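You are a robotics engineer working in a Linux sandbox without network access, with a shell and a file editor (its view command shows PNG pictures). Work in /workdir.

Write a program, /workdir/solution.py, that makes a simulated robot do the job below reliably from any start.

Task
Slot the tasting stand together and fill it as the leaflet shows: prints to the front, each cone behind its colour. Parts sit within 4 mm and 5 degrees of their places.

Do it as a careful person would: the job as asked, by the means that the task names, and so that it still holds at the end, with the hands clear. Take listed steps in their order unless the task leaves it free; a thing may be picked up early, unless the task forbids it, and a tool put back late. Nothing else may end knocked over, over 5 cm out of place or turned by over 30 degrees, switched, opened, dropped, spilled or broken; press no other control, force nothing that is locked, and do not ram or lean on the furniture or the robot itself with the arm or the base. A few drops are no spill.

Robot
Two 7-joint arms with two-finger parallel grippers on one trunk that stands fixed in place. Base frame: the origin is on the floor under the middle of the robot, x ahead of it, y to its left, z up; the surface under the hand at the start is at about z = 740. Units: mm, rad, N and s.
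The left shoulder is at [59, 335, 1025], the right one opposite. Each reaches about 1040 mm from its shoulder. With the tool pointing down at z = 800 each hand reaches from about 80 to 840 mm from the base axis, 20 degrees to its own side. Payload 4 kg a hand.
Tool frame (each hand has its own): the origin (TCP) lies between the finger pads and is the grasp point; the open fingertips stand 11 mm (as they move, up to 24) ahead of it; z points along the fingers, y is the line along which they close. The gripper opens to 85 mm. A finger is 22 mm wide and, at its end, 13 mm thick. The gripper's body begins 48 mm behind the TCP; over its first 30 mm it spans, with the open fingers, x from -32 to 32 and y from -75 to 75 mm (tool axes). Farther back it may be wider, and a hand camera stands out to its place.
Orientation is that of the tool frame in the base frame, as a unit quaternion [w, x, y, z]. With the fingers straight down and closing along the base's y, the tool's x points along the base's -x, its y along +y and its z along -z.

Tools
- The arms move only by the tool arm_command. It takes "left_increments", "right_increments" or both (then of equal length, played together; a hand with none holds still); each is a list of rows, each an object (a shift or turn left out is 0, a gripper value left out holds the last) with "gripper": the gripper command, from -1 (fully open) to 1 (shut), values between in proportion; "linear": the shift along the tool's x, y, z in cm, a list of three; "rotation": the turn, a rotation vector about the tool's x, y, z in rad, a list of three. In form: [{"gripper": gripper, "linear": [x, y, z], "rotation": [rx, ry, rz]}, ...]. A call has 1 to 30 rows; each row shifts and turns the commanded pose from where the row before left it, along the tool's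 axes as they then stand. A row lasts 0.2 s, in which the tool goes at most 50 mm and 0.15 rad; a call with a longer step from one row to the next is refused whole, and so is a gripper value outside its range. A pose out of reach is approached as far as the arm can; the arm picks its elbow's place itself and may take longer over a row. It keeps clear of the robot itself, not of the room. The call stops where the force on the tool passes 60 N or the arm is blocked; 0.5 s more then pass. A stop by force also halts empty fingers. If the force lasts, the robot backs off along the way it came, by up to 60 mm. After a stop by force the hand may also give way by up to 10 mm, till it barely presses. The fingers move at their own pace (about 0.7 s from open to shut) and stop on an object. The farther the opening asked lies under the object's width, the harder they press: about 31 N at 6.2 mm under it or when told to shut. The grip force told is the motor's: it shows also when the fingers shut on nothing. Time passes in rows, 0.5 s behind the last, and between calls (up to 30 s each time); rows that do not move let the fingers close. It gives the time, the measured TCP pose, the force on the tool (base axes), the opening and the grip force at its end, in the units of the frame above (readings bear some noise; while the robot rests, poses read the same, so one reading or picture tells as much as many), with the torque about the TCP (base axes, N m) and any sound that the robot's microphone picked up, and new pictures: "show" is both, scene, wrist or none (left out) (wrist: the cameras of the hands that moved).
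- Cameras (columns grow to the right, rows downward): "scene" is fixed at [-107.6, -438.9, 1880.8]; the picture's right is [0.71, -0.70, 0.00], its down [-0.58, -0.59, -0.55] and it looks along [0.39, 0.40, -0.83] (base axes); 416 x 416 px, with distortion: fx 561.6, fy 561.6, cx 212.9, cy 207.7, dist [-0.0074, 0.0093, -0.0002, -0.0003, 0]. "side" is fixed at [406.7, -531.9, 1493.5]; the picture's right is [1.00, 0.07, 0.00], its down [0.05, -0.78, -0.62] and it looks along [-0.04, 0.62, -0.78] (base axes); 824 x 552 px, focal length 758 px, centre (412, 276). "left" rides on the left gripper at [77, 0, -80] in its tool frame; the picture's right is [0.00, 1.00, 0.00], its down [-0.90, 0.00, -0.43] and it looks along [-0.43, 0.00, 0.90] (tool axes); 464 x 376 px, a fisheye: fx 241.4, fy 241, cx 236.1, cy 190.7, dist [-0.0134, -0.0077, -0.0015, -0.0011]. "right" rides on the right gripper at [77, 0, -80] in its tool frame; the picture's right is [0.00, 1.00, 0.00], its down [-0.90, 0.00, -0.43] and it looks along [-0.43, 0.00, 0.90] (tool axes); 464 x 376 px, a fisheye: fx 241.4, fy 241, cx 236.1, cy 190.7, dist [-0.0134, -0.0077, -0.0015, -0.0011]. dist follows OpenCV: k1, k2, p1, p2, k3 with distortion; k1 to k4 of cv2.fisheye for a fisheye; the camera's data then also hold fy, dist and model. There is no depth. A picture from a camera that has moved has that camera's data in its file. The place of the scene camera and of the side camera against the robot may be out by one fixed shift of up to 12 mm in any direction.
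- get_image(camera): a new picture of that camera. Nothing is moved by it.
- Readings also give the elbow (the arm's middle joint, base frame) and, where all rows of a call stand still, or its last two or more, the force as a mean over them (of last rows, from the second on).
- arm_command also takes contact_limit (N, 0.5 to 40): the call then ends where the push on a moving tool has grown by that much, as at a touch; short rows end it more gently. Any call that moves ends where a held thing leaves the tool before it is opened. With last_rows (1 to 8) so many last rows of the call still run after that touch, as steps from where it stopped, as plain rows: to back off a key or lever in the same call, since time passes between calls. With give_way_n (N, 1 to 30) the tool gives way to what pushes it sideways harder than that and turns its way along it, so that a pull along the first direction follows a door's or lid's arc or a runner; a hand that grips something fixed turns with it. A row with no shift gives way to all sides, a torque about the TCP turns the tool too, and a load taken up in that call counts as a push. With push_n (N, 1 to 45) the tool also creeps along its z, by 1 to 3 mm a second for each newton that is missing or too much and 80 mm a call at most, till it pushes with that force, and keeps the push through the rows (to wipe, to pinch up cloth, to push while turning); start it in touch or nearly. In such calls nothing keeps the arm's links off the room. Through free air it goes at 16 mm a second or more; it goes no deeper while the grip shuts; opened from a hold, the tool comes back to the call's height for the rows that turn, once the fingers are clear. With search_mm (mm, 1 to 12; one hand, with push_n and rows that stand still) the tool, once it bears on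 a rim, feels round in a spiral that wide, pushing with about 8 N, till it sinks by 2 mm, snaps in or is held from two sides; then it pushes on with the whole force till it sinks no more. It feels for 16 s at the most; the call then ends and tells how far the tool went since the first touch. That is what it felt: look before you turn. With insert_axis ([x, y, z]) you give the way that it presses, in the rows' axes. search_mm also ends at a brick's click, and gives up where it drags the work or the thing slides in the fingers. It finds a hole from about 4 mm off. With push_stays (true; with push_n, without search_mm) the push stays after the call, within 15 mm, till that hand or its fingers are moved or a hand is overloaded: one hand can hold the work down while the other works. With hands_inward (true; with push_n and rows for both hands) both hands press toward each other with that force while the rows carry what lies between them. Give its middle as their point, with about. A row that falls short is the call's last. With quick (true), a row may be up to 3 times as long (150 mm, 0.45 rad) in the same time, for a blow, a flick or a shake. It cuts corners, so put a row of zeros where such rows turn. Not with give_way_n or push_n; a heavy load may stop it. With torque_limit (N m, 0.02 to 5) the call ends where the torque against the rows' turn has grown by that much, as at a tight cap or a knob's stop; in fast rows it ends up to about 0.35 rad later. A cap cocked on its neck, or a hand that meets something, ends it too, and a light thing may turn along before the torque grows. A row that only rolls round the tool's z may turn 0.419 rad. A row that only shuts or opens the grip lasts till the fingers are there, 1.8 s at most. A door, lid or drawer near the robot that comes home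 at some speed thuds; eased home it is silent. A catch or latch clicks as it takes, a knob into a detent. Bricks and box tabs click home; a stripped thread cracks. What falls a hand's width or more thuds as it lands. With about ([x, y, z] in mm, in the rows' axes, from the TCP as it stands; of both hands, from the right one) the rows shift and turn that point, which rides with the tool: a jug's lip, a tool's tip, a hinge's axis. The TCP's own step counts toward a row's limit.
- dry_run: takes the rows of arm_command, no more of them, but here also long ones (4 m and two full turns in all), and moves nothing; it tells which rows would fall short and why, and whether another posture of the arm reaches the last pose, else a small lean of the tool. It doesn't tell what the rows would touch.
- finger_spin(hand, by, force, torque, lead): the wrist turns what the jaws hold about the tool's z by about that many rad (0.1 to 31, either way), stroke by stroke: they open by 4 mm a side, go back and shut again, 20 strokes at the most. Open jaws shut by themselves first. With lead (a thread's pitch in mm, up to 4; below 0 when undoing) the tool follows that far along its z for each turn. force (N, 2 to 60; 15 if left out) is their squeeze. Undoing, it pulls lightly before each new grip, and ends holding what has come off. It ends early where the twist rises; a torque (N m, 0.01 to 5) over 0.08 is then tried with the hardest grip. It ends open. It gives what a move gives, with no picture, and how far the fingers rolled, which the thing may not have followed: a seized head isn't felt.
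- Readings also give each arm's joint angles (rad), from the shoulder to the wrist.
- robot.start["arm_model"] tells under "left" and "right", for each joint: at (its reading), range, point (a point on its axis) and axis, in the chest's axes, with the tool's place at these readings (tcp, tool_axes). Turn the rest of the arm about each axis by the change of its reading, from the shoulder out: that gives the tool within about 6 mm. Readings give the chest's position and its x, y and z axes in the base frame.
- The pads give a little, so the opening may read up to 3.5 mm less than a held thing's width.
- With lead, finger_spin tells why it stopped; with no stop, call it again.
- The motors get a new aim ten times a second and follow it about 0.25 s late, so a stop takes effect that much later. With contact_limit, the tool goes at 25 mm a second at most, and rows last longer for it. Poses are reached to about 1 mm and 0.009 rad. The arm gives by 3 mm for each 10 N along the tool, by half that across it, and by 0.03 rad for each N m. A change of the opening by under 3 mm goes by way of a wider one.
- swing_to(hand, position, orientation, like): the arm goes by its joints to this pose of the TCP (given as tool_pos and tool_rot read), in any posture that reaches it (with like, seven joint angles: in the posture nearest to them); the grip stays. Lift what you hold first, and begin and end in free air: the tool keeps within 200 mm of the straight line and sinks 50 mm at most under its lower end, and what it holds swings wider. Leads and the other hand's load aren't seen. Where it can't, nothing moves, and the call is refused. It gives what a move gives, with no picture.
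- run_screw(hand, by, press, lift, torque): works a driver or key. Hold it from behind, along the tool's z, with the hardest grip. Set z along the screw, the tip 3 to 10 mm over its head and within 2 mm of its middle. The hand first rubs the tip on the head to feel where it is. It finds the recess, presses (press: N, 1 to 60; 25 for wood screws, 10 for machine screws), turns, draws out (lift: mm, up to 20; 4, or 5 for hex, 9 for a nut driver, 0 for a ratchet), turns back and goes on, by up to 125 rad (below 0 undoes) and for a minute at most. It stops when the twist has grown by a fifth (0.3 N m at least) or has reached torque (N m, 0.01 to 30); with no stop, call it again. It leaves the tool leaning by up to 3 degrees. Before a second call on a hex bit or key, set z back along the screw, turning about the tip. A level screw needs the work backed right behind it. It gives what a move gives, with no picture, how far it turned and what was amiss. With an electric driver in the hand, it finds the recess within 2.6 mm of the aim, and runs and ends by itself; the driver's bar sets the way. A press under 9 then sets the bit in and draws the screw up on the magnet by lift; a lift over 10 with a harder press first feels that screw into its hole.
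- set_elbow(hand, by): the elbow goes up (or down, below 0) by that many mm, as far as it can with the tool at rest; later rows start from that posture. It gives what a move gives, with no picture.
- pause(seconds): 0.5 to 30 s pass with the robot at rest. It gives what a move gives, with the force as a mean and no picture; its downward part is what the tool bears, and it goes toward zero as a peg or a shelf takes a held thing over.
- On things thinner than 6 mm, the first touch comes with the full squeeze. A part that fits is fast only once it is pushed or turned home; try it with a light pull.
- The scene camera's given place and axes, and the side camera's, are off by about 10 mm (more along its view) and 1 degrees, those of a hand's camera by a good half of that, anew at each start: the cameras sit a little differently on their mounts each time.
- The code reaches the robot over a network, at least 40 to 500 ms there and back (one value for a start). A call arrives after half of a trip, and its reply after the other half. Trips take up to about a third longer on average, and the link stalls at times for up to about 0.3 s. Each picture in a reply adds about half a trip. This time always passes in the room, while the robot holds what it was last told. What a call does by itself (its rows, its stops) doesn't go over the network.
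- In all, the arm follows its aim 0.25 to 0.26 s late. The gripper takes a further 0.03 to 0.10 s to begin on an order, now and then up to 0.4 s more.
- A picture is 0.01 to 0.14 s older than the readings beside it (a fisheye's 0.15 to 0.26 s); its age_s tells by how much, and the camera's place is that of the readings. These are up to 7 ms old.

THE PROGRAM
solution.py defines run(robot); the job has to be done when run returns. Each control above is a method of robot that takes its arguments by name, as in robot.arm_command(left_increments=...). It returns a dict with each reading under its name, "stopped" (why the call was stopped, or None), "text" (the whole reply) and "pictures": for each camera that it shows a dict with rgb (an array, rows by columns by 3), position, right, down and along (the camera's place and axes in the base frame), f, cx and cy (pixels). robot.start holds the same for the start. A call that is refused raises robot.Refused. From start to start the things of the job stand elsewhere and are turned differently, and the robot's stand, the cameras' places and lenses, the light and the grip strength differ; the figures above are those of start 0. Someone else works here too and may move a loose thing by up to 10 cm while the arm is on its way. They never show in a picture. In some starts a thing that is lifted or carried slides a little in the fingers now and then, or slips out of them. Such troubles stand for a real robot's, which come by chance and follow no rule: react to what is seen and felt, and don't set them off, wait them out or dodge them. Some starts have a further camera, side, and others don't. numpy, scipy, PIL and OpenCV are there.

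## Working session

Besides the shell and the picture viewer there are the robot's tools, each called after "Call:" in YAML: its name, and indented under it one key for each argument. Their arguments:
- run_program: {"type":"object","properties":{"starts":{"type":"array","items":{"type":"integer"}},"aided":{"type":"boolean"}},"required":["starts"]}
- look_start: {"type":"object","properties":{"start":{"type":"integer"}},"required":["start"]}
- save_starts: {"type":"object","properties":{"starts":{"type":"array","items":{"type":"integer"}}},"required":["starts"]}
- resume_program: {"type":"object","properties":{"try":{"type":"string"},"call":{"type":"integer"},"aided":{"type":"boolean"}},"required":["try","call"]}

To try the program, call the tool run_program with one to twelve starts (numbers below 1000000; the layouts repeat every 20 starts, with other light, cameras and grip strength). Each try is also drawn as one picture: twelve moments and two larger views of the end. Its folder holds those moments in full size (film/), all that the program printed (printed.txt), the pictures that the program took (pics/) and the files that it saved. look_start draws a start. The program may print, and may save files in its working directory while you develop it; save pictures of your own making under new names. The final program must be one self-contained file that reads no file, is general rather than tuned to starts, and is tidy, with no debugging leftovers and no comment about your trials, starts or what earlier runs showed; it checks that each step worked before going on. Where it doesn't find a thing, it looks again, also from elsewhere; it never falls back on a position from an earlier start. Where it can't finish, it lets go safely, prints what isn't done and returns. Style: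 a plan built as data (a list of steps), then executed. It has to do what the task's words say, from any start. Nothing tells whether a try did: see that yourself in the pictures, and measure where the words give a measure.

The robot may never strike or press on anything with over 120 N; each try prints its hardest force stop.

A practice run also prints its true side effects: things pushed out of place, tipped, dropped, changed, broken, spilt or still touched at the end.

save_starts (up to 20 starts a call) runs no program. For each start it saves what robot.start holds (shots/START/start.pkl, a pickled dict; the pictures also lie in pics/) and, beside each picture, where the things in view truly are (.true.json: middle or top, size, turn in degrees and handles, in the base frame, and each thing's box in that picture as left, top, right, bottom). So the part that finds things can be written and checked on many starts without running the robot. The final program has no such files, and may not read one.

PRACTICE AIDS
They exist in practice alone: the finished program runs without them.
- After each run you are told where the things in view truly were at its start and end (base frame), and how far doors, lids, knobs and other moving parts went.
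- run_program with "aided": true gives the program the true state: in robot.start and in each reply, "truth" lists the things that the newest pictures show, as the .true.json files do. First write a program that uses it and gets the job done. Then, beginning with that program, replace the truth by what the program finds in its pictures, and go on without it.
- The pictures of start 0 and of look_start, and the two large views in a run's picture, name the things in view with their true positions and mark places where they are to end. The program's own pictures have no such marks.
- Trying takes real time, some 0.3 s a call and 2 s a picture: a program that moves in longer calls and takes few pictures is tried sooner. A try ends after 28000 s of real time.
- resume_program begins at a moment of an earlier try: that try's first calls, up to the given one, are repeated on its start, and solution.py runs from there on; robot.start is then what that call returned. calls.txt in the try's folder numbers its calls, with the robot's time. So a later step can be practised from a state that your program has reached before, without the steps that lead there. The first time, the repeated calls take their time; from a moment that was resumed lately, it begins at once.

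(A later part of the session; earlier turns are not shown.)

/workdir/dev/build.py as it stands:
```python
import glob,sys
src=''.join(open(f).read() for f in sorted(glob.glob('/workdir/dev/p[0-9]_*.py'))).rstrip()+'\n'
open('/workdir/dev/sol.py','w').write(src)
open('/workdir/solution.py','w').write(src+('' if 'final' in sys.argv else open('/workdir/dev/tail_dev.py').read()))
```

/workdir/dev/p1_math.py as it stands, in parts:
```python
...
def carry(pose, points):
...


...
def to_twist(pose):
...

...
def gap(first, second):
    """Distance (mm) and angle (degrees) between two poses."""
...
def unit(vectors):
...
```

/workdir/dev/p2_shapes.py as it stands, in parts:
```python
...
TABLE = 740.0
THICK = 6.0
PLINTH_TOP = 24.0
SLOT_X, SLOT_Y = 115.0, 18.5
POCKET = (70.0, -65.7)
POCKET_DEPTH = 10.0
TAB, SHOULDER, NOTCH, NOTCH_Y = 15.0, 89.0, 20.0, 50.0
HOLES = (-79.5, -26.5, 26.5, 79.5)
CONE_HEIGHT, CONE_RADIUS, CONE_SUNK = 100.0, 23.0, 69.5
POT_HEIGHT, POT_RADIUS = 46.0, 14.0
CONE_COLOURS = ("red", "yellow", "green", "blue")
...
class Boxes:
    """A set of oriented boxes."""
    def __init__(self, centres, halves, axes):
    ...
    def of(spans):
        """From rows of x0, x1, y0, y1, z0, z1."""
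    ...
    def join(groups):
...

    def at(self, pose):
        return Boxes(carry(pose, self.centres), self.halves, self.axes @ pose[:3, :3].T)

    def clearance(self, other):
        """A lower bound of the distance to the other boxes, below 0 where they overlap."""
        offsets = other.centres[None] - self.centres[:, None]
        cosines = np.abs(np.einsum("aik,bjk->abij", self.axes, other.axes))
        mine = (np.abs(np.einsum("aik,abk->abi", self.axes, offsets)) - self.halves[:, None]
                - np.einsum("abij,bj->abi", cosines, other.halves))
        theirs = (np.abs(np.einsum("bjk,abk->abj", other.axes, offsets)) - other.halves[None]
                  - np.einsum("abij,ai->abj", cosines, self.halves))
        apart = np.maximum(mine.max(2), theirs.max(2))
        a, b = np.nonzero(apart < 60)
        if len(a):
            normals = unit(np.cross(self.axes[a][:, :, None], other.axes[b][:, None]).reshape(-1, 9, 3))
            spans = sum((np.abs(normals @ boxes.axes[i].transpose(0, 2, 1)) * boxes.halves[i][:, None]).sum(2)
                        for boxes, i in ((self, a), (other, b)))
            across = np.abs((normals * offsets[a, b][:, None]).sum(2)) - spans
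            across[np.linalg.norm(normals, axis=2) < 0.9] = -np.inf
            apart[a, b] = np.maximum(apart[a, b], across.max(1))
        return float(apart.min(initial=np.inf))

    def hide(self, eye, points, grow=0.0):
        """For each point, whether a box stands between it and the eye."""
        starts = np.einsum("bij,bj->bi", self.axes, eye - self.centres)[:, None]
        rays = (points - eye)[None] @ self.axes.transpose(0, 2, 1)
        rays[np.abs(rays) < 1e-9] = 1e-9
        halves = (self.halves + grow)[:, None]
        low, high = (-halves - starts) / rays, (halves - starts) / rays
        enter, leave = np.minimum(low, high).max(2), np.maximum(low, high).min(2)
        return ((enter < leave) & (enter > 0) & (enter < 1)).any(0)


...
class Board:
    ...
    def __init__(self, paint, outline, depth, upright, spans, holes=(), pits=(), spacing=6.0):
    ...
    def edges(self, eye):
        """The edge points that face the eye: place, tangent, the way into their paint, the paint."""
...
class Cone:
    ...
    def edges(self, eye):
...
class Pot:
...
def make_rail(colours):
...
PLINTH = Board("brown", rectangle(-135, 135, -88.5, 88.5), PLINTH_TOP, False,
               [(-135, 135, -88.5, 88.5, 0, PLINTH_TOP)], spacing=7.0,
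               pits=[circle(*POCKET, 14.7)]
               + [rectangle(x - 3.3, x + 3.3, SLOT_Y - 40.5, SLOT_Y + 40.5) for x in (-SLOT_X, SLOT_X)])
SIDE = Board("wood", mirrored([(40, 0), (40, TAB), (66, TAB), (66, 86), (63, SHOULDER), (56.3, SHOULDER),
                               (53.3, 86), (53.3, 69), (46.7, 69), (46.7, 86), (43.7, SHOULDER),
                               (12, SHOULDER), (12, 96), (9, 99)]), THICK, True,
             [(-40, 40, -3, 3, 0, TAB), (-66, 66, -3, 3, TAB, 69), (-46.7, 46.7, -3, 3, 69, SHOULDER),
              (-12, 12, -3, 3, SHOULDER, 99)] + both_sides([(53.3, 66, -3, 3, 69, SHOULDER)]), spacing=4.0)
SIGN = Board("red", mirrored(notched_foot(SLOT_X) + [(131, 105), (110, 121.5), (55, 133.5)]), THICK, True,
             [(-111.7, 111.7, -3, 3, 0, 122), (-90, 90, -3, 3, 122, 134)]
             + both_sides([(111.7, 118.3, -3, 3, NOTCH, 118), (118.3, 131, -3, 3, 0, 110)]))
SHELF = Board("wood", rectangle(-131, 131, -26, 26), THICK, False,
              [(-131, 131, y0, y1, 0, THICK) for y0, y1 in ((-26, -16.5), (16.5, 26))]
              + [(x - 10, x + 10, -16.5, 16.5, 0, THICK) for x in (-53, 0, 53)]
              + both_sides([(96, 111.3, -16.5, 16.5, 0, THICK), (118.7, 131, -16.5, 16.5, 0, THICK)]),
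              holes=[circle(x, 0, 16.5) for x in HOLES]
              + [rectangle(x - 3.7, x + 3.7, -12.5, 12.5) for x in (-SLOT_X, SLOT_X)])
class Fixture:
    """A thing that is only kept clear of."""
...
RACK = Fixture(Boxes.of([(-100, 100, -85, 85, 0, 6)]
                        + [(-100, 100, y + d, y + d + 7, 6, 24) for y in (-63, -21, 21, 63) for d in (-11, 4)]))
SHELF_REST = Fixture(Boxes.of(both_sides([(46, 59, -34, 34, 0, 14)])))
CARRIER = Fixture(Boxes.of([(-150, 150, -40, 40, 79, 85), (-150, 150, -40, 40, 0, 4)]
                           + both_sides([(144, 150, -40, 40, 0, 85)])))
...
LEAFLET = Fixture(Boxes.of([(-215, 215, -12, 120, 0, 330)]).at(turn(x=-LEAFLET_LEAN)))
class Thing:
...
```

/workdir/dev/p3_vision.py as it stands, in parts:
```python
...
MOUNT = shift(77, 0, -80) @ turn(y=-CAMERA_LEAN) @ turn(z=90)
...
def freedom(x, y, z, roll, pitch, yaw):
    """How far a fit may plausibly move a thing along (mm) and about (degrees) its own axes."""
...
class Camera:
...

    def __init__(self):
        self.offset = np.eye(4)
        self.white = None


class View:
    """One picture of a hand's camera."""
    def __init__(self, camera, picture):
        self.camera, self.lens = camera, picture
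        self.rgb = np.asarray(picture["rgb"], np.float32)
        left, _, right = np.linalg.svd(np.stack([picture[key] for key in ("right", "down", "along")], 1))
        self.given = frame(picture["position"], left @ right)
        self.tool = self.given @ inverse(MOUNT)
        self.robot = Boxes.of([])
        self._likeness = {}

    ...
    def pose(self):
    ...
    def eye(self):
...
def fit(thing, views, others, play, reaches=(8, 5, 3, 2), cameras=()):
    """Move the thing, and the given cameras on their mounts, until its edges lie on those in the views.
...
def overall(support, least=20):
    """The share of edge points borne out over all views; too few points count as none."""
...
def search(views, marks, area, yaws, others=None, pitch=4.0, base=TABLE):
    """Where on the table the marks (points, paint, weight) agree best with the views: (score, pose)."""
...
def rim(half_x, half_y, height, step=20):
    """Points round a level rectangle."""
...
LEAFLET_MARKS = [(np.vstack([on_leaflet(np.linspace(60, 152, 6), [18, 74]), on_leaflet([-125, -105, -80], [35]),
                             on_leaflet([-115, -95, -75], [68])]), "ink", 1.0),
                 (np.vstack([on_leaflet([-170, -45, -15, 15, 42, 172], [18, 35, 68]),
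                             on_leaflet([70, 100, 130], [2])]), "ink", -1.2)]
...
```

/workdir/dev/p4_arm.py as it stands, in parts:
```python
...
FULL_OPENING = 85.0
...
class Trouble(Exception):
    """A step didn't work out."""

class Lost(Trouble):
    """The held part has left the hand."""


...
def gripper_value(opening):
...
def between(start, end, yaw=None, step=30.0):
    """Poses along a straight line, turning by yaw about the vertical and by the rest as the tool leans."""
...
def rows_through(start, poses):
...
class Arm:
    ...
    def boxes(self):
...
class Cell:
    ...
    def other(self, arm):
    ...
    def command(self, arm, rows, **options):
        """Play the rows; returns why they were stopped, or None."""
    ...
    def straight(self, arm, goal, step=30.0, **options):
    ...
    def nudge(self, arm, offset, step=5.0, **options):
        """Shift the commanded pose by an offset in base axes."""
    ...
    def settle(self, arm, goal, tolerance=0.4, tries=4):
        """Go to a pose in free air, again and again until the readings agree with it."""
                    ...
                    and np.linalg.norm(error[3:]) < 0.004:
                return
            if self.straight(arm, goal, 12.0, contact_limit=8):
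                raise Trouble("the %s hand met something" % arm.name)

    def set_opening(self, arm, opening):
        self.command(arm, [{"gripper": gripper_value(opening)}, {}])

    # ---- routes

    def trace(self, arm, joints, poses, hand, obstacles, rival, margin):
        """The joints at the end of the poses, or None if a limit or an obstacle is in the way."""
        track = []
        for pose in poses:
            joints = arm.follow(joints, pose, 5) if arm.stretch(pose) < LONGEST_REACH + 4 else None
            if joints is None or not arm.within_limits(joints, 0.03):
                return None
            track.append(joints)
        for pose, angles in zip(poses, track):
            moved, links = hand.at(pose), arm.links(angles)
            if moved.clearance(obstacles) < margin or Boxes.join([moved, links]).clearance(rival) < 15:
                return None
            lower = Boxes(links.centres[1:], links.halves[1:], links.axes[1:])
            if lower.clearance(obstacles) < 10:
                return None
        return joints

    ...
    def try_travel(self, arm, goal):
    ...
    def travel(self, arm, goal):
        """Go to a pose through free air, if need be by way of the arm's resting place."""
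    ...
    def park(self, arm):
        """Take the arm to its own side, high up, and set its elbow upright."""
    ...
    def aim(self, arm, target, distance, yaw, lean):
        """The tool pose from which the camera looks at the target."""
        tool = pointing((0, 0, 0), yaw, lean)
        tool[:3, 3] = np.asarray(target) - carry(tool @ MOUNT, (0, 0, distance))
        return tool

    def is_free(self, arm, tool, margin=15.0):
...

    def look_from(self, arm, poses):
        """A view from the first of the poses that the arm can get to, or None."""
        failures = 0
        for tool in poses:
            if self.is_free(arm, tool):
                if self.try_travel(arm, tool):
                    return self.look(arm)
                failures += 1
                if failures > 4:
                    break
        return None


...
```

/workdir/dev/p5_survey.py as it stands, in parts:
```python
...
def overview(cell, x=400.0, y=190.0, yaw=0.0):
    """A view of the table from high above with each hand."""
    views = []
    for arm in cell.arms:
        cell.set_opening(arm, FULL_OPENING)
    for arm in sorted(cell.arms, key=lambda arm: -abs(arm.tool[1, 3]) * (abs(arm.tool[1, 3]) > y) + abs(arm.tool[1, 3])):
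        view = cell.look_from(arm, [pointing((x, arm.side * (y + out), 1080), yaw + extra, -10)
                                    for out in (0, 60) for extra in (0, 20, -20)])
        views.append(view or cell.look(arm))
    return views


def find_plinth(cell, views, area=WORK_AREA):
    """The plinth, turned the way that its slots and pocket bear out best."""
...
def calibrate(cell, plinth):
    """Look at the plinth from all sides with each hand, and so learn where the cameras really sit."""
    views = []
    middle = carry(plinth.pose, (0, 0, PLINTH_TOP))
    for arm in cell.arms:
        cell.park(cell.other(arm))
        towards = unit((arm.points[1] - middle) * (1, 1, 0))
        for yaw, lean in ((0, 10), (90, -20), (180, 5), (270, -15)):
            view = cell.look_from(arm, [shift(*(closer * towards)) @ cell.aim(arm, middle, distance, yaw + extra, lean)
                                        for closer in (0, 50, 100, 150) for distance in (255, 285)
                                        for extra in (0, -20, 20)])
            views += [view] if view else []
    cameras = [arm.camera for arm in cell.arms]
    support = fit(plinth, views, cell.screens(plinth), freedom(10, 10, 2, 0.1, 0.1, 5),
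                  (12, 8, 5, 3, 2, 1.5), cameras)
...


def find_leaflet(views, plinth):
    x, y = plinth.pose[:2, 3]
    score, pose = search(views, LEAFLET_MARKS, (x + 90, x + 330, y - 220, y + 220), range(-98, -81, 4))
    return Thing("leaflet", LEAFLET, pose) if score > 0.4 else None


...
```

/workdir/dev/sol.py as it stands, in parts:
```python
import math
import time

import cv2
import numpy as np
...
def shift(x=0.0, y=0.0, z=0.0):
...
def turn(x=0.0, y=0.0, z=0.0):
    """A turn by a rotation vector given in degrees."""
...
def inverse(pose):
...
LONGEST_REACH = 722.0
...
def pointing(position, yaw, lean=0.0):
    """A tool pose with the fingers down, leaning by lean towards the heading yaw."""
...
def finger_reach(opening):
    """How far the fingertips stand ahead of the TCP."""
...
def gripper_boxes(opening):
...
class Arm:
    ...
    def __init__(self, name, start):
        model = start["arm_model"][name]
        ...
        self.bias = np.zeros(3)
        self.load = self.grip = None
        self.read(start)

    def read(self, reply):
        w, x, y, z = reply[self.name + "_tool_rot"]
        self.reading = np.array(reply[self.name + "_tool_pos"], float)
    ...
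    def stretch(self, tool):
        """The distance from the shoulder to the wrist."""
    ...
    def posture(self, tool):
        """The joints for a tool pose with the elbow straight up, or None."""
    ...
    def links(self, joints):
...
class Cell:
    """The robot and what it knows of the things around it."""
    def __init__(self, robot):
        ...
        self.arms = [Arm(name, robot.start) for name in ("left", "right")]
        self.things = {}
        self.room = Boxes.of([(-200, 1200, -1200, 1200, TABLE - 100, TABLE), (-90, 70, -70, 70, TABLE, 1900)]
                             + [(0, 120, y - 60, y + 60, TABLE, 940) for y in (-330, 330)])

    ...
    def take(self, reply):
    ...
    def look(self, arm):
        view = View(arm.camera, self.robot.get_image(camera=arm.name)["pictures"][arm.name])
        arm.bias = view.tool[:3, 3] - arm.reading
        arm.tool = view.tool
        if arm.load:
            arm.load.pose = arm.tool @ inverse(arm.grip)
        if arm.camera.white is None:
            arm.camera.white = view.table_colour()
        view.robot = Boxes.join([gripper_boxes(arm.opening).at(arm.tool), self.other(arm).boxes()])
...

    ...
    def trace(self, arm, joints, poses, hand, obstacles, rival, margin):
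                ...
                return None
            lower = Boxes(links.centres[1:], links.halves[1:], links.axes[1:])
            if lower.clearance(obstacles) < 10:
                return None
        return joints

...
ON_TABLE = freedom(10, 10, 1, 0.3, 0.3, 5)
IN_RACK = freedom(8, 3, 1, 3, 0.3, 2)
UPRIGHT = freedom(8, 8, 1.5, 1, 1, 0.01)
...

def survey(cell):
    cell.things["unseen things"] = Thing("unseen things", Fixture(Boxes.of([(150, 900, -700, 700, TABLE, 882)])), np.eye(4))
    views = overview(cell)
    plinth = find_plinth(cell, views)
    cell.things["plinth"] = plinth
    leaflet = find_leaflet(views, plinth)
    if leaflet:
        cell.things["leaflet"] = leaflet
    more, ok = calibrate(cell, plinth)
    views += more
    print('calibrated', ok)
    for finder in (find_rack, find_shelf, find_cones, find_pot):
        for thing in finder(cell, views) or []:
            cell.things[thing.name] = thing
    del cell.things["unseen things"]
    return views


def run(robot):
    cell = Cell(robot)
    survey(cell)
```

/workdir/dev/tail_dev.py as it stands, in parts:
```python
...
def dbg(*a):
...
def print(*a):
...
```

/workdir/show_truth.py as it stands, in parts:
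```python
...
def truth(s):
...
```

```bash
cd /workdir/dev; python3 - <<'EOF'
import re
def sub(f,a,b,n=1):
    s=open(f).read(); assert a in s,(f,a); open(f,'w').write(s.replace(a,b) if n==0 else s.replace(a,b,n))
# camera mount read from the data
sub('p3_vision.py','''    def __init__(self):
        self.offset = np.eye(4)
        self.white = None
''','''    def __init__(self):
        self.mount = MOUNT.copy()
        self.offset = np.eye(4)
        self.white = None
''')
sub('p3_vision.py','''        self.tool = self.given @ inverse(MOUNT)
''','''        self.tool = self.given @ inverse(camera.mount)
''')
sub('p4_arm.py','''        self.load = self.grip = None
        self.read(start)
''','''        self.load = self.grip = None
        self.held_opening = 0.0
        self.read(start)
        self.mount_readings = []
''')
sub('p4_arm.py','''        view = View(arm.camera, self.robot.get_image(camera=arm.name)["pictures"][arm.name])
        arm.bias = view.tool[:3, 3] - arm.reading
        arm.tool = view.tool
        if arm.load:
            arm.load.pose = arm.tool @ inverse(arm.grip)
        if arm.camera.white is None:
''','''        """A picture from the hand at rest; the camera's place also tells the small error of the tool's reading."""
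        reply = self.take(self.robot.arm_command(**{arm.name + "_increments": [{}] * 2}, show="wrist"))
        picture = reply["pictures"][arm.name]
        if not self.calibrated:
            arm.mount_readings.append(arm.tool[:3, :3].T @ (picture["position"] - arm.reading))
            arm.camera.mount[:3, 3] = np.mean(arm.mount_readings[-4:], axis=0)
        view = View(arm.camera, picture)
        arm.bias = view.tool[:3, 3] - arm.reading
        arm.read(reply)
        if arm.camera.white is None:
''')
sub('p4_arm.py','''        self.things = {}
''','''        self.things = {}
        self.calibrated = False
''')
EOF
cat > p6_job.py <<'EOF'
# ---------------------------------------------------------------- the plan

LEANS = (0, -15, 15, -30, 30)
ANY_TURN = tuple(range(0, 360, 15))
IN_HAND = freedom(4, 0.7, 4, 1, 4, 0.7)


@dataclass(frozen=True)
class Kind:
    """How a kind of part is handled. The fingers close along its y."""
    width: float        # between the pads
    gape: float         # the opening on the way to it and from it
    height: float       # of the point where it is held, over its origin
    bite: float         # how far the fingertips reach past that point
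    top: float          # its own height
    lift: float         # the rise that takes it clear of where it waits
    depth: float        # how far over its seat it first meets the stand
    press: float        # the force that seats it; 0 for what just rests there
    symmetry: tuple     # the turns that leave it the same
    play: np.ndarray    # its freedom where it waits or sits


@dataclass(frozen=True)
class Step:
    part: str
    kind: Kind
    seat: np.ndarray    # in the plinth's frame


SIDE_KIND = Kind(THICK, 14, SHOULDER, 11, 99, 32, TAB, 10, (0, 180), IN_RACK)
RAIL_KIND = Kind(THICK, 24, 38, 12, 50, 32, 2 * NOTCH, 10, (0,), IN_RACK)
SIGN_KIND = Kind(THICK, 24, 120, 13, 134, 32, 2 * NOTCH, 10, (0,), IN_RACK)
SHELF_KIND = Kind(52, 62, 3, 10, THICK, 25, 10, 6, (0, 180), ON_TABLE)
CONE_KIND = Kind(2 * CONE_RADIUS, 58, CONE_HEIGHT, 12, CONE_HEIGHT, 85, CONE_SUNK, 0, ANY_TURN, UPRIGHT)
POT_KIND = Kind(2 * POT_RADIUS, 42, 31, 10, 58, 30, POCKET_DEPTH, 4, ANY_TURN, UPRIGHT)

SIDE_FOOT = PLINTH_TOP - TAB
HUNG = SIDE_FOOT + SHOULDER - 2 * NOTCH
SHELF_FOOT = SIDE_FOOT + SHOULDER


def make_plan(slots, colours):
    """The leaflet's steps. Cones go into every other hole first, which leaves the fingers the most room."""
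    left, right = (shift(x, SLOT_Y, SIDE_FOOT) @ turn(z=90) for x in slots)
    return [
        Step("front side board", SIDE_KIND, left),
        Step("rear side board", SIDE_KIND, right),
        Step("label rail", RAIL_KIND, shift(0, SLOT_Y - NOTCH_Y, HUNG)),
        Step("cone shelf", SHELF_KIND, shift(0, SLOT_Y, SHELF_FOOT)),
        Step("sign board", SIGN_KIND, shift(0, SLOT_Y + NOTCH_Y, HUNG)),
        *[Step(colours[hole] + " cone", CONE_KIND, shift(HOLES[hole], SLOT_Y, SHELF_FOOT + THICK - CONE_SUNK))
          for hole in (0, 2, 1, 3)],
        Step("toothpick pot", POT_KIND, shift(*POCKET, PLINTH_TOP - POCKET_DEPTH)),
    ]


# ---------------------------------------------------------------- choosing a hand and a hold


@dataclass
class Choice:
    cost: float
    arm: Arm
    grip: np.ndarray    # the tool in the part's frame
    take: np.ndarray    # the turn of the part's frame for picking it up
    seat: np.ndarray    # the part's place in the plinth's frame


def holds(kind):
    flips = (0,) if 180 in kind.symmetry else (0, 180)
    return [(lean, shift(z=kind.height) @ pointing((0, 0, 0), flip, lean)
             @ shift(z=kind.bite - finger_reach(kind.width))) for lean in LEANS for flip in flips]


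def standoff(kind):
    """How far over its hold the hand stops to look."""
    return kind.top - kind.height + kind.bite + 22


def evasion(tool, hand, obstacles, play):
    """The shift along the closing line, within the play, that keeps the hand clearest: (clearance, shift)."""
    shifts = sorted(np.linspace(-play, play, 5), key=abs) if play else [0.0]
    return max(((min(hand.at(tool @ shift(y=y)).clearance(obstacles), 5.0), y) for y in shifts),
               key=lambda pair: round(pair[0], 1))


def release_height(tool, kind, obstacles):
    """How far over its seat a part that just rests there is let go, so that the fingers stay clear."""
    if kind.press:
        return 0.0
    hand = gripper_boxes(kind.gape)
    return next((height for height in np.arange(0.0, 23.0)
                 if hand.at(shift(z=height) @ tool).clearance(obstacles) > 2.0), 0.0)


def strain(arm, tool, kind, rise, obstacles, play=0.0):
    """How awkward it is to come down on a pose from so far above; infinite if it can't be done."""
    top = shift(z=rise) @ tool
    if arm.stretch(top) > LONGEST_REACH:
        return np.inf
    hand = gripper_boxes(kind.gape)
    clearance = min(evasion(shift(z=height) @ tool, hand, obstacles, play)[0] for height in (0, rise / 2, rise))
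    if clearance < 0.5:
        return np.inf
    postures = [arm.posture(pose) for pose in (tool, top)]
    if any(joints is None for joints in postures) or arm.links(postures[0])[1:].clearance(obstacles) < 15:
        return np.inf
    return (max(arm.stretch(top) - 650, 0) / 25 + max(380 - arm.stretch(tool), 0) / 25 + (5 - clearance) / 2
            + 4 * max(abs(postures[0][6]) - 2.2, 0))


def choose(cell, step):
    """The easiest way for one hand to take the part to its seat, or None."""
    part, plinth, kind = cell.things[step.part], cell.things["plinth"], step.kind
    obstacles = cell.obstacles(part)
    best = None
    for arm in cell.arms:
        for lean, grip in holds(kind):
            if best and best.cost < abs(lean) / 12:
                continue
            picks = [(strain(arm, part.pose @ turn(z=angle) @ grip, kind, max(standoff(kind), kind.lift), obstacles,
                             finger_play(kind)), angle) for angle in kind.symmetry]
            if min(picks)[0] == np.inf:
                continue
            places = []
            for angle in kind.symmetry:
                tool = plinth.pose @ step.seat @ turn(z=angle) @ grip
                early = release_height(tool, kind, obstacles)
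                places.append((strain(arm, shift(z=early) @ tool, kind, kind.depth + 14 - early, obstacles)
                               + early / 10, angle))
            cost = min(picks)[0] + min(places)[0] + abs(lean) / 12
            if cost < (best.cost if best else np.inf):
                best = Choice(cost, arm, grip, turn(z=min(picks)[1]), step.seat @ turn(z=min(places)[1]))
    return best


def finger_play(kind):
    return (kind.gape - kind.width) / 2 - 1.5


EOF
python3 - <<'EOF'
def sub(f,a,b,n=1):
    s=open(f).read(); assert a in s,(f,a); open(f,'w').write(s.replace(a,b) if n==0 else s.replace(a,b,n))
sub('p1_math.py','import time\n','import time\nfrom dataclasses import dataclass\n')
sub('p2_shapes.py','''    def at(self, pose):
''','''    def __getitem__(self, which):
        return Boxes(self.centres[which], self.halves[which], self.axes[which])

    def at(self, pose):
''')
sub('p4_arm.py','''            lower = Boxes(links.centres[1:], links.halves[1:], links.axes[1:])
            if lower.clearance(obstacles) < 10:
''','''            if links[1:].clearance(obstacles) < 10:
''')
EOF
cat > world.py <<'EOF'
import sys,pickle,json,glob,types
sys.path.insert(0,'/workdir/dev'); sys.path.insert(0,'/workdir')
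from sol import *
from show_truth import truth
def true_things(s):
    T={}
    for t in truth(s): T.setdefault(t['name'],[]).append(t)
    def P(t,z): return shift(t['centre'][0],t['centre'][1],z)@turn(z=t['yaw'])
    out={}
    def add(n,sh,p): out[n]=Thing(n,sh,p)
    pl=P(T['stand plinth'][0],740); add('plinth',PLINTH,pl)
    sg=P(T['sign board'][0],746); add('sign board',SIGN,sg)
    add('rack',RACK,sg@shift(0,-63,-6)); add('rear side board',SIDE,sg@shift(y=-42)); add('front side board',SIDE,sg@shift(y=-84)); add('label rail',make_rail(CONE_COLOURS),sg@shift(y=-126))
    sh=P(T['cone shelf'][0],754); add('cone shelf',SHELF,sh); add('shelf rest',SHELF_REST,sh@shift(z=-14))
    for c in CONE_COLOURS:
        t=T[c+' sample cone'][0]; add(c+' cone',Cone(c),shift(*t['centre'][:2],755.5))
    add('carrier',CARRIER,P(T['cone carrier'][0],740)@turn(z=90))
    add('toothpick pot',Pot(),shift(*T['toothpick pot'][0]['centre'][:2],740))
    L=[t for t in T.get('leaflet',[]) if abs(t['centre'][1]-pl[1,3])<150]
    if L: add('leaflet',LEAFLET,P(L[0],740)@shift(y=-96.5))
    else: add('leaflet',LEAFLET,shift({16:871,19:796}.get(s,pl[0,3]+240)-96.5,pl[1,3],740)@turn(z=-90))
    return out
def start(s): return pickle.load(open(f'/workdir/shots/{s}/start.pkl','rb'))
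EOF
cat > plan_test.py <<'EOF'
from world import *
for s in range(20):
    cell=Cell(types.SimpleNamespace(start=start(s))); cell.things=true_things(s); t=time.process_time(); out=[]
    for step in make_plan((SLOT_X,-SLOT_X),CONE_COLOURS):
        c=choose(cell,step)
        lean=None if c is None else round(math.degrees(math.asin(c.grip[2,0]*-1)))
        out.append('%s:%s'%(step.part[:3],'NONE' if c is None else '%s%+d/%.1f'%(c.arm.name[0],lean,c.cost)))
        cell.things[step.part].pose=cell.things['plinth'].pose@step.seat
    print(s,' '.join(out),'%.0fs'%(time.process_time()-t))
EOF
python3 build.py; python3 plan_test.py
```

```text
Still running in the background as job /tmp/bash_jobs.1000/6540b5b938a9 (pid 1982).
```

```bash
cat /tmp/bash_jobs.1000/6540b5b938a9/stdout; kill -- -$(cat /tmp/bash_jobs.1000/6540b5b938a9/pid); cd /workdir/dev; cat > prof.py <<'EOF'
from world import *
import cProfile,pstats
s=0
cell=Cell(types.SimpleNamespace(start=start(s))); cell.things=true_things(s)
def f():
    for step in make_plan((SLOT_X,-SLOT_X),CONE_COLOURS)[:7]:
        t=time.process_time(); c=choose(cell,step); print(step.part,c and c.cost,time.process_time()-t,flush=True)
        cell.things[step.part].pose=cell.things['plinth'].pose@step.seat
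cProfile.run('f()','/tmp/p'); pstats.Stats('/tmp/p').sort_stats('cumtime').print_stats(14)
EOF
timeout 300 python3 prof.py | cut -c1-150
```

```text
front side board 0.0 0.14070627800000002
rear side board 1.249999999999977 0.12799439099999999
label rail 0.834370196029763 0.08901895300000007
cone shelf 2.2500000000000133 0.516349964
sign board 0.0 0.08402478299999983
red cone 0.0 9.110198516
green cone 0.0 5.550019634
Mon Dec 21 09:50:53 2026    /tmp/p

         1424717 function calls (1422131 primitive calls) in 15.624 seconds

   Ordered by: cumulative time
   List reduced from 152 to 14 due to restriction <14>

   ncalls  tottime  percall  cumtime  percall filename:lineno(function)
        1    0.000    0.000   15.624   15.624 {built-in method builtins.exec}
        1    0.000    0.000   15.624   15.624 <string>:1(<module>)
        1    0.000    0.000   15.624   15.624 /workdir/dev/prof.py:5(f)
        7    0.012    0.002   15.622    2.232 /workdir/dev/sol.py:1195(choose)
     5636    1.330    0.000   12.942    0.002 /workdir/dev/sol.py:136(clearance)
      406    0.011    0.000    8.195    0.020 /workdir/dev/sol.py:1179(strain)
      182    0.002    0.000    7.353    0.040 /workdir/dev/sol.py:1170(release_height)
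    28180    7.304    0.000    7.304    0.000 {built-in method numpy._core._multiarray_umath.c_einsum}
      168    0.001    0.000    7.285    0.043 {built-in method builtins.next}
      230    0.054    0.000    7.285    0.032 /workdir/dev/sol.py:1175(<genexpr>)
 2990/404    0.004    0.000    6.013    0.015 {built-in method builtins.min}
     1272    0.012    0.000    6.012    0.005 /workdir/dev/sol.py:1185(<genexpr>)
      954    0.007    0.000    5.983    0.006 /workdir/dev/sol.py:1163(evasion)
```

```bash
cd /workdir/dev; python3 - <<'EOF'
s=open('p2_shapes.py').read()
a=s.index('    def clearance(self, other):'); b=s.index('    def hide(self')
s=s[:a]+'''    @cached_property
    def extents(self):
        return (np.abs(self.axes) * self.halves[:, :, None]).sum(1)

    def clearance(self, other, enough=30.0):
        """The distance to the other boxes (a lower bound, up to enough); below 0 where they overlap."""
        offsets = other.centres[None] - self.centres[:, None]
        a, b = np.nonzero((np.abs(offsets) - self.extents[:, None] - other.extents[None]).max(2) < enough)
        if not len(a):
            return enough
        mine, theirs = self.axes[a], other.axes[b]
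        normals = np.concatenate([mine, theirs, unit(np.cross(mine[:, :, None], theirs[:, None]).reshape(-1, 9, 3))], 1)
        apart = (np.abs(normals @ offsets[a, b][:, :, None])
                 - np.abs(normals @ mine.transpose(0, 2, 1)) @ self.halves[a][:, :, None]
                 - np.abs(normals @ theirs.transpose(0, 2, 1)) @ other.halves[b][:, :, None])[..., 0]
        apart[(normals ** 2).sum(2) < 0.9] = -np.inf
        return min(float(apart.max(1).min()), enough)

'''+s[b:]
open('p2_shapes.py','w').write(s)
def sub(f,a,b,n=1):
    s=open(f).read(); assert a in s,(f,a); open(f,'w').write(s.replace(a,b) if n==0 else s.replace(a,b,n))
sub('p1_math.py','from dataclasses import dataclass\n','from dataclasses import dataclass\nfrom functools import cached_property\n')
sub('p6_job.py','''    shifts = sorted(np.linspace(-play, play, 5), key=abs) if play else [0.0]
    return max(((min(hand.at(tool @ shift(y=y)).clearance(obstacles), 5.0), y) for y in shifts),
               key=lambda pair: round(pair[0], 1))
''','''    best = (-np.inf, 0.0)
    for y in sorted(set(np.linspace(-play, play, 5)), key=abs):
        clearance = hand.at(tool @ shift(y=y)).clearance(obstacles, 5.0)
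        if clearance > best[0] + 0.1:
            best = (clearance, y)
        if clearance >= 5.0 or clearance < -2 * play:
            break
    return best
''')
sub('p6_job.py','''    return next((height for height in np.arange(0.0, 23.0)
                 if hand.at(shift(z=height) @ tool).clearance(obstacles) > 2.0), 0.0)
''','''    height = 0.0
    while height < 22:
        missing = 2.0 - hand.at(shift(z=height) @ tool).clearance(obstacles, 5.0)
        if missing <= 0:
            return height
        height += max(missing, 1.0)
    return 0.0
''')
sub('p6_job.py','''    clearance = min(evasion(shift(z=height) @ tool, hand, obstacles, play)[0] for height in (0, rise / 2, rise))
    if clearance < 0.5:
        return np.inf
''','''    clearance = np.inf
    for height in (0, rise / 2, rise):
        clearance = min(clearance, evasion(shift(z=height) @ tool, hand, obstacles, play)[0])
        if clearance < 0.5:
            return np.inf
''')
sub('p6_job.py','ANY_TURN = tuple(range(0, 360, 15))','ANY_TURN = tuple(range(0, 360, 30))')
sub('p6_job.py','''    obstacles = cell.obstacles(part)
    best = None
''','''    obstacles = cell.obstacles(part)
    best = None
''')
sub('p4_arm.py','''            if moved.clearance(obstacles) < margin or Boxes.join([moved, links]).clearance(rival) < 15:
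                return None
            if links[1:].clearance(obstacles) < 10:
                return None
''','''            if (moved.clearance(obstacles, 10) < margin or links[1:].clearance(obstacles, 10) < 10
                    or Boxes.join([moved, links]).clearance(rival, 15) < 15):
                return None
''')
EOF
python3 build.py; export OMP_NUM_THREADS=1 OPENBLAS_NUM_THREADS=1; timeout 500 python3 -u plan_test.py
```

```text
0 fro:l+0/0.0 rea:l+0/1.2 lab:l+0/0.8 con:r-15/2.3 sig:l+0/0.0 red:r+0/0.0 gre:r+0/0.0 yel:l+0/2.8 blu:r+0/2.8 too:l+15/1.2 5s
1 fro:l+15/2.6 rea:l+0/1.3 lab:l+0/0.0 con:r+0/1.3 sig:l-15/2.0 red:r+0/1.2 gre:r+0/0.0 yel:r+0/2.8 blu:r+0/2.3 too:l-15/1.2 4s
2 fro:l+0/0.0 rea:l+0/1.3 lab:r-15/1.6 con:r+0/1.7 sig:l+0/0.0 red:r+0/0.0 gre:r+0/0.0 yel:l+0/2.9 blu:r+0/3.5 too:l-15/1.2 6s
3 fro:l+15/4.1 rea:l+0/1.3 lab:l+0/0.4 con:r+0/2.1 sig:l-30/3.0 red:r-15/1.2 gre:r+0/0.3 yel:r+0/2.9 blu:r+0/2.3 too:l-15/1.2 5s
4 fro:l-15/1.6 rea:l+0/1.3 lab:l+0/0.0 con:r+0/1.3 sig:l-15/2.1 red:r+0/0.0 gre:r+0/0.0 yel:l-15/3.8 blu:r+0/2.7 too:l-15/1.2 6s
5 fro:l-15/2.5 rea:l+0/1.3 lab:l+0/0.0 con:r+0/1.0 sig:l-30/2.6 red:r-15/1.4 gre:r+0/0.7 yel:r-15/3.8 blu:r+0/2.3 too:l-15/1.2 5s
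6 fro:l+0/0.0 rea:l+0/1.3 lab:l+0/0.8 con:r-15/2.3 sig:l+0/0.0 red:r+0/0.0 gre:r+0/0.0 yel:l+0/2.3 blu:r+0/2.4 too:l-15/1.2 5s
7 fro:l+0/0.6 rea:l+0/1.3 lab:l+0/0.0 con:r-15/2.3 sig:l+0/0.9 red:l-15/1.2 gre:r+0/0.0 yel:l+0/2.9 blu:r+0/2.5 too:l-15/1.2 6s
8 fro:l+0/0.0 rea:l+0/1.3 lab:l+0/0.6 con:r+0/1.7 sig:l+0/0.0 red:r+0/0.0 gre:r+0/0.0 yel:l+0/2.5 blu:r+0/3.3 too:l-15/4.0 4s
9 fro:l+0/0.2 rea:l+0/1.2 lab:l+0/0.0 con:r-15/2.2 sig:l+0/0.0 red:r+0/0.0 gre:r+0/0.0 yel:l+0/2.3 blu:r+0/2.4 too:r-15/1.2 4s
10 fro:r-15/1.6 rea:l+0/1.3 lab:l+0/0.1 con:r+0/1.0 sig:r-15/2.2 red:r+0/0.0 gre:r+0/0.0 yel:r+15/3.8 blu:r+0/2.3 too:l-15/1.2 4s
11 fro:l+0/0.0 rea:l+0/2.5 lab:l+0/1.0 con:r+0/1.0 sig:l+0/0.0 red:r+0/0.0 gre:r+0/0.0 yel:l-15/3.8 blu:l-15/3.6 too:r+15/1.2 4s
12 fro:r-15/1.6 rea:l+0/1.2 lab:l+0/0.0 con:r+0/1.0 sig:l-30/2.5 red:r+0/0.0 gre:r+0/0.0 yel:r+15/3.8 blu:r+0/2.3 too:l-15/1.2 3s
13 fro:l-15/1.6 rea:l+0/1.3 lab:l+0/0.0 con:r-15/2.2 sig:l-15/2.0 red:r-15/1.2 gre:r+0/0.0 yel:r+0/3.7 blu:r+0/2.3 too:l-15/1.2 4s
14 fro:l+0/0.0 rea:l+0/1.3 lab:l+0/0.7 con:r+0/1.0 sig:l+0/0.0 red:r+0/0.0 gre:r+0/0.0 yel:l-15/3.8 blu:r+0/2.6 too:l-15/1.2 4s
15 fro:l+0/0.0 rea:l+0/1.3 lab:r-15/1.2 con:r+0/2.2 sig:l+0/0.0 red:r+0/0.0 gre:r+0/0.0 yel:l+0/3.6 blu:r+0/3.2 too:l-15/1.2 5s
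16 fro:NONE rea:l+0/1.2 lab:l+0/0.9 con:l+0/1.5 sig:l-15/1.7 red:r+0/0.3 gre:r-15/1.2 yel:r+0/3.3 blu:r-15/3.8 too:r-15/1.2 3s
17 fro:l+0/0.0 rea:l+0/1.2 lab:r-15/1.2 con:r+0/1.0 sig:l+0/0.0 red:r+0/0.0 gre:r+0/0.0 yel:l+0/2.3 blu:l+0/3.2 too:l+15/1.2 4s
18 fro:l+0/0.0 rea:l+0/1.3 lab:l+0/0.6 con:r-15/2.2 sig:l+0/0.0 red:r+0/0.0 gre:r+0/0.0 yel:l+0/2.3 blu:l+0/2.3 too:l+15/1.2 4s
19 fro:l-15/1.6 rea:l+0/1.2 lab:l+0/0.0 con:r-15/2.2 sig:l-15/1.8 red:r-15/1.2 gre:r+0/0.0 yel:r+0/3.5 blu:r+0/2.3 too:NONE 4s
```

```bash
cd /workdir/dev; cat > p7_hands.py <<'EOF'
# ---------------------------------------------------------------- keeping track


def borne_out(cell, thing, views, play, least=0.55, reaches=(8, 5, 3, 2)):
    """Fit the thing to the views; if they don't bear it out, it keeps its pose."""
    before = thing.pose
    if overall(fit(thing, views, cell.screens(thing), play, reaches)) >= least:
        return True
    thing.pose = before
    return False


def track_stand(cell, views):
    """Follow the plinth, and with it all that stands on it."""
    plinth = cell.things["plinth"]
    before = plinth.pose
    if not borne_out(cell, plinth, views, freedom(3, 3, 0.3, 0.05, 0.05, 1)):
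        raise Moved("plinth")
    for name in cell.placed:
        cell.things[name].pose = plinth.pose @ inverse(before) @ cell.things[name].pose


def track_load(cell, arm, views):
    """Follow the held part, which may have slid or turned between the pads."""
    part = arm.load
    if not borne_out(cell, part, views, IN_HAND):
        raise Trouble("can't make out the %s in the hand" % part.name)
    arm.grip = inverse(part.pose) @ arm.tool


def post_watcher(cell, arm, target):
    """Bring the other hand to where its camera looks at the held part along the closing line."""
    watcher, part = cell.other(arm), arm.load
    middle = carry(part.pose, (0, 0, 25))
    candidates = []
    for yaw in range(0, 360, 15):
        for lean in (10, 25, 40):
            for distance in (230, 280, 340):
                tool = cell.aim(watcher, middle, distance, yaw, lean)
                sight = unit(middle - carry(tool, MOUNT[:3, 3]))
                stretch = watcher.stretch(tool)
                if 330 < stretch < 700 and tool[2, 3] > TABLE + 90:
                    cost = (distance / 250 - 2.5 * min(abs(sight @ part.pose[:3, 1]), 0.75)
                            + gap(watcher.tool, tool)[0] / 1500 + gap(watcher.tool, tool)[1] / 600)
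                    candidates.append((cost, tool))
    sweep = Boxes.join(gripper_boxes(FULL_OPENING).at(shift(z=z) @ target @ arm.grip) for z in (0, 60))
    screens = Boxes.join([cell.screens(part), arm.boxes()])
    marks = carry(part.pose, part.shape.edges(carry(inverse(part.pose), watcher.tool[:3, 3]))[0])

    def suits(tool):
        return (screens.hide(carry(tool, MOUNT[:3, 3]), marks).mean() < 0.45
                and gripper_boxes(FULL_OPENING).at(tool).clearance(sweep) > 20)

    cell.open_safely(watcher, FULL_OPENING)
    tools = (tool for _, tool in sorted(candidates, key=lambda pair: pair[0]) if suits(tool))
    return [watcher] if cell.go_to_any(watcher, tools) else []


# ---------------------------------------------------------------- picking up and putting down


def pick_up(cell, step, choice):
    arm, kind, part = choice.arm, step.kind, cell.things[step.part]
    part.pose = part.pose @ choice.take
    cell.open_safely(arm, kind.gape)
    cell.travel(arm, shift(z=standoff(kind)) @ part.pose @ choice.grip)
    if not borne_out(cell, part, [cell.look(arm)], kind.play):
        raise Moved(part.name)
    hold = part.pose @ choice.grip
    hand, obstacles = gripper_boxes(kind.gape), cell.obstacles(part)
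    over = shift(z=standoff(kind) - 20) @ hold
    wide = evasion(over, hand, obstacles, 8.0)[1]
    aside = evasion(hold, hand, obstacles, finger_play(kind))[1]
    cell.settle(arm, shift(z=20) @ over @ shift(y=wide), 1.5)
    cell.settle(arm, over @ shift(y=wide), 1.5)
    cell.settle(arm, over @ shift(y=aside), 0.8)
    if cell.straight(arm, hold @ shift(y=aside), 3.0, contact_limit=5):
        cell.nudge(arm, (0, 0, standoff(kind)))
        raise Moved(part.name)
    rows = rows_through(arm.tool, between(arm.tool, hold, step=1.0))
    rows[0]["gripper"] = gripper_value(kind.width + 3)
    cell.command(arm, rows + [{}, {"gripper": kind.squeeze}, {}, {}])
    if not kind.width - 4.5 < arm.opening < kind.width + 2.5:
        cell.set_opening(arm, kind.gape)
        cell.nudge(arm, (0, 0, standoff(kind)))
        raise Moved(part.name)
    grip = inverse(part.pose) @ arm.tool
    grip[1, 3] = 0.0
    arm.load, arm.grip, arm.held_opening = part, grip, arm.opening
    cell.placed.discard(part.name)
    if cell.nudge(arm, (0, 0, kind.lift), 4.0, contact_limit=12):
        raise Trouble("the %s doesn't come free" % part.name)


def seat_pose(cell, step, seat, views):
    """Where the part is to go: what hangs on the side boards goes by how they lean."""
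    plinth = cell.things["plinth"]
    if step.kind not in (RAIL_KIND, SHELF_KIND, SIGN_KIND):
        return plinth.pose @ seat
    leans = []
    for side in (thing for thing in cell.things.values() if thing.shape is SIDE):
        borne_out(cell, side, views, freedom(0.5, 0.3, 0.5, 2, 0.2, 0.3), reaches=(5, 3, 2))
        x = carry(inverse(plinth.pose) @ side.pose, (0, 0, SHOULDER))[0]
        leans.append(x - math.copysign(SLOT_X, x))
    dbg('   leans', np.round(leans, 2))
    return plinth.pose @ shift(x=np.mean(leans)) @ seat


def line_up(cell, step, seat, arm):
    """Hold the part just over its seat, correcting by what the cameras see: (the seat, the hands that look)."""
    target = cell.things["plinth"].pose @ seat
    cell.travel(arm, shift(z=step.kind.depth + 14) @ target @ arm.grip)
    lookers = [arm] + post_watcher(cell, arm, target)
    for attempt in range(4):
        views = [cell.look(looker) for looker in lookers]
        track_stand(cell, views)
        track_load(cell, arm, views)
        target = seat_pose(cell, step, seat, views)
        hover = shift(z=step.kind.depth + 4) @ target
        distance, angle = gap(arm.load.pose, hover)
        dbg('   off', to_twist(inverse(hover) @ arm.load.pose) * [1, 1, 1, 57.3, 57.3, 57.3])
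        cell.settle(arm, hover @ arm.grip)
        if distance < 1.5 and angle < 1.0:
            break
    return target, lookers


def lower(cell, step, arm, target):
    """Let the part down into its seat, feeling for the way in if it stands on the rim."""
    kind, part = step.kind, arm.load
    early = release_height(target @ arm.grip, kind, cell.obstacles(part))
    goal = shift(z=early - (2.0 if kind.press else -1.0)) @ target @ arm.grip
    cell.straight(arm, goal, 1.5 if kind.press else 4.0, contact_limit=4)
    short = part.pose[2, 3] - target[2, 3]
    dbg('   short', round(short, 1), 'early', early)
    if not kind.press:
        return
    down = (-arm.tool[2, :3]).tolist()
    if short > 2.5:
        cell.command(arm, [{}] * 3, push_n=kind.press, search_mm=4, insert_axis=down)
        dbg('   short', round(part.pose[2, 3] - target[2, 3], 1))
    cell.nudge(arm, (0, 0, -5), 1.0, contact_limit=kind.press)
    dbg('   short', round(part.pose[2, 3] - target[2, 3], 1))
    cell.nudge(arm, arm.force * (0.15, 0.15, 0.25))


def let_go(cell, arm, kind):
    arm.load = None
    cell.command(arm, [{"gripper": gripper_value(kind.width + 3.5)}, {}, {"gripper": gripper_value(kind.gape)}, {}])
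    cell.nudge(arm, (0, 0, standoff(kind)), 5.0, contact_limit=10)


def put_down(cell, step, choice):
    arm, part = choice.arm, cell.things[step.part]
    target, lookers = line_up(cell, step, choice.seat, arm)
    lower(cell, step, arm, target)
    let_go(cell, arm, step.kind)
    part.pose = target
    cell.placed.add(part.name)
    views = [cell.look(looker) for looker in lookers]
    track_stand(cell, views)
    seen = borne_out(cell, part, views, freedom(3, 3, 3, 3, 3, 1))
    dbg('   SEATED', part.name, seen, to_twist(inverse(cell.things["plinth"].pose @ choice.seat) @ part.pose) * [1, 1, 1, 57.3, 57.3, 57.3])


def run(robot):
    cell = Cell(robot)
    survey(cell)
    plinth, rack = cell.things["plinth"], cell.things["rack"]
    slots = sorted((-SLOT_X, SLOT_X), key=lambda x: -gap(plinth.pose @ shift(x, SLOT_Y), rack.pose)[0])
    plan = make_plan(slots, CONE_COLOURS)
    for step in plan:
        dbg('STEP', step.part)
        choice = choose(cell, step)
        if choice is None and step is plan[0]:
            relay = Step(step.part, step.kind, plan[1].seat)
            choice = choose(cell, relay)
            pick_up(cell, relay, choice)
            put_down(cell, relay, choice)
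            choice = choose(cell, step)
        pick_up(cell, step, choice)
        put_down(cell, step, choice)
    for arm in cell.arms:
        cell.park(arm)
EOF
python3 - <<'EOF'
def sub(f,a,b,n=1):
    s=open(f).read(); assert a in s,(f,a); open(f,'w').write(s.replace(a,b) if n==0 else s.replace(a,b,n))
sub('p4_arm.py','''class Lost(Trouble):
''','''class Moved(Trouble):
    """A thing isn't where it was last seen."""


class Lost(Trouble):
''')
sub('p4_arm.py','''        self.calibrated = False
''','''        self.placed = set()
        self.calibrated = False
''')
sub('p4_arm.py','''    # ---- routes
''','''    def open_safely(self, arm, opening):
        """Set the opening, first taking the hand away if the fingers would have no room."""
        if abs(arm.opening - opening) > 2:
            around = Boxes.join([self.obstacles(), self.other(arm).boxes()])
            if gripper_boxes(opening).at(arm.tool).clearance(around) < 4:
                self.park(arm)
            self.set_opening(arm, opening)

    # ---- routes
''')
sub('p4_arm.py','''        """The tool pose from which the camera looks at the target."""
        tool = pointing((0, 0, 0), yaw, lean)
        tool[:3, 3] = np.asarray(target) - carry(tool @ MOUNT, (0, 0, distance))
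''','''        """The tool pose from which the camera sees the target a little over the picture's middle."""
        tool = pointing((0, 0, 0), yaw, lean)
        tool[:3, 3] = np.asarray(target) - carry(tool @ MOUNT, (0, -0.1 * distance, distance))
''')
sub('p4_arm.py','''    def look_from(self, arm, poses):
        """A view from the first of the poses that the arm can get to, or None."""
        failures = 0
        for tool in poses:
            if self.is_free(arm, tool):
                if self.try_travel(arm, tool):
                    return self.look(arm)
                failures += 1
                if failures > 4:
                    break
        return None
''','''    def go_to_any(self, arm, poses):
        """Go to the first of the poses that the arm can get to; tells whether there was one."""
        free = (tool for tool in poses if self.is_free(arm, tool))
        return any(self.try_travel(arm, tool) for tool in islice(free, 5))

    def look_from(self, arm, poses):
        return self.look(arm) if self.go_to_any(arm, poses) else None
''')
sub('p1_math.py','from functools import cached_property\n','from functools import cached_property\nfrom itertools import islice\n')
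sub('p6_job.py','''@dataclass(frozen=True)
class Kind:''','''@dataclass(eq=False)
class Kind:''')
sub('p6_job.py','''    play: np.ndarray    # its freedom where it waits or sits
''','''    play: np.ndarray    # its freedom where it waits or sits
    squeeze: float = 1.0
''')
sub('p6_job.py','@dataclass(frozen=True)\nclass Step','@dataclass(eq=False)\nclass Step')
# survey
s=open('p5_survey.py').read()
s=s.replace('''    for arm in sorted(cell.arms, key=lambda arm: -abs(arm.tool[1, 3]) * (abs(arm.tool[1, 3]) > y) + abs(arm.tool[1, 3])):
''','''    for arm in sorted(cell.arms, key=lambda arm: arm.side * arm.tool[1, 3]):
''')
s=s.replace('''    cameras = [arm.camera for arm in cell.arms]
    support''','''    cell.calibrated = True
    cameras = [arm.camera for arm in cell.arms]
    support''')
s=s.replace('''def find_leaflet(views, plinth):
    x, y = plinth.pose[:2, 3]
    score, pose = search(views, LEAFLET_MARKS, (x + 90, x + 330, y - 220, y + 220), range(-98, -81, 4))
    return Thing("leaflet", LEAFLET, pose) if score > 0.4 else None
''','''def far_edge(plinth):
    return plinth.pose[0, 3] + plinth.boxes().extents[0, 0]


def find_leaflet(cell, views):
    plinth = cell.things["plinth"]
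    x, y = far_edge(plinth), plinth.pose[1, 3]
    score, pose = search(views, LEAFLET_MARKS, (x, x + 200, y - 120, y + 120), range(-98, -81, 4), cell.screens())
    return [Thing("leaflet", LEAFLET, pose)] if score > 0.4 else None
''')
s+='''def survey(cell):
    cell.things["unseen things"] = Thing("unseen things", Fixture(Boxes.of([(150, 900, -700, 700, TABLE, 882)])), np.eye(4))
    views = overview(cell)
    plinth = find_plinth(cell, views)
    cell.things["plinth"] = plinth
    cell.things["leaflet"] = Thing("leaflet", LEAFLET, shift(far_edge(plinth) + 20, plinth.pose[1, 3], TABLE) @ turn(z=-90))
    more, ok = calibrate(cell, plinth)
    views += more
    for finder in (find_leaflet, find_rack, find_shelf, find_cones, find_pot):
        found = finder(cell, views)
        if not found:
            views += overview(cell, 520, 260)
            found = finder(cell, views)
        for thing in found or []:
            cell.things[thing.name] = thing
    del cell.things["unseen things"]
    return views


'''
open('p5_survey.py','w').write(s)
EOF
python3 build.py; python3 -c "import sol"
```

```text
(no output)
```

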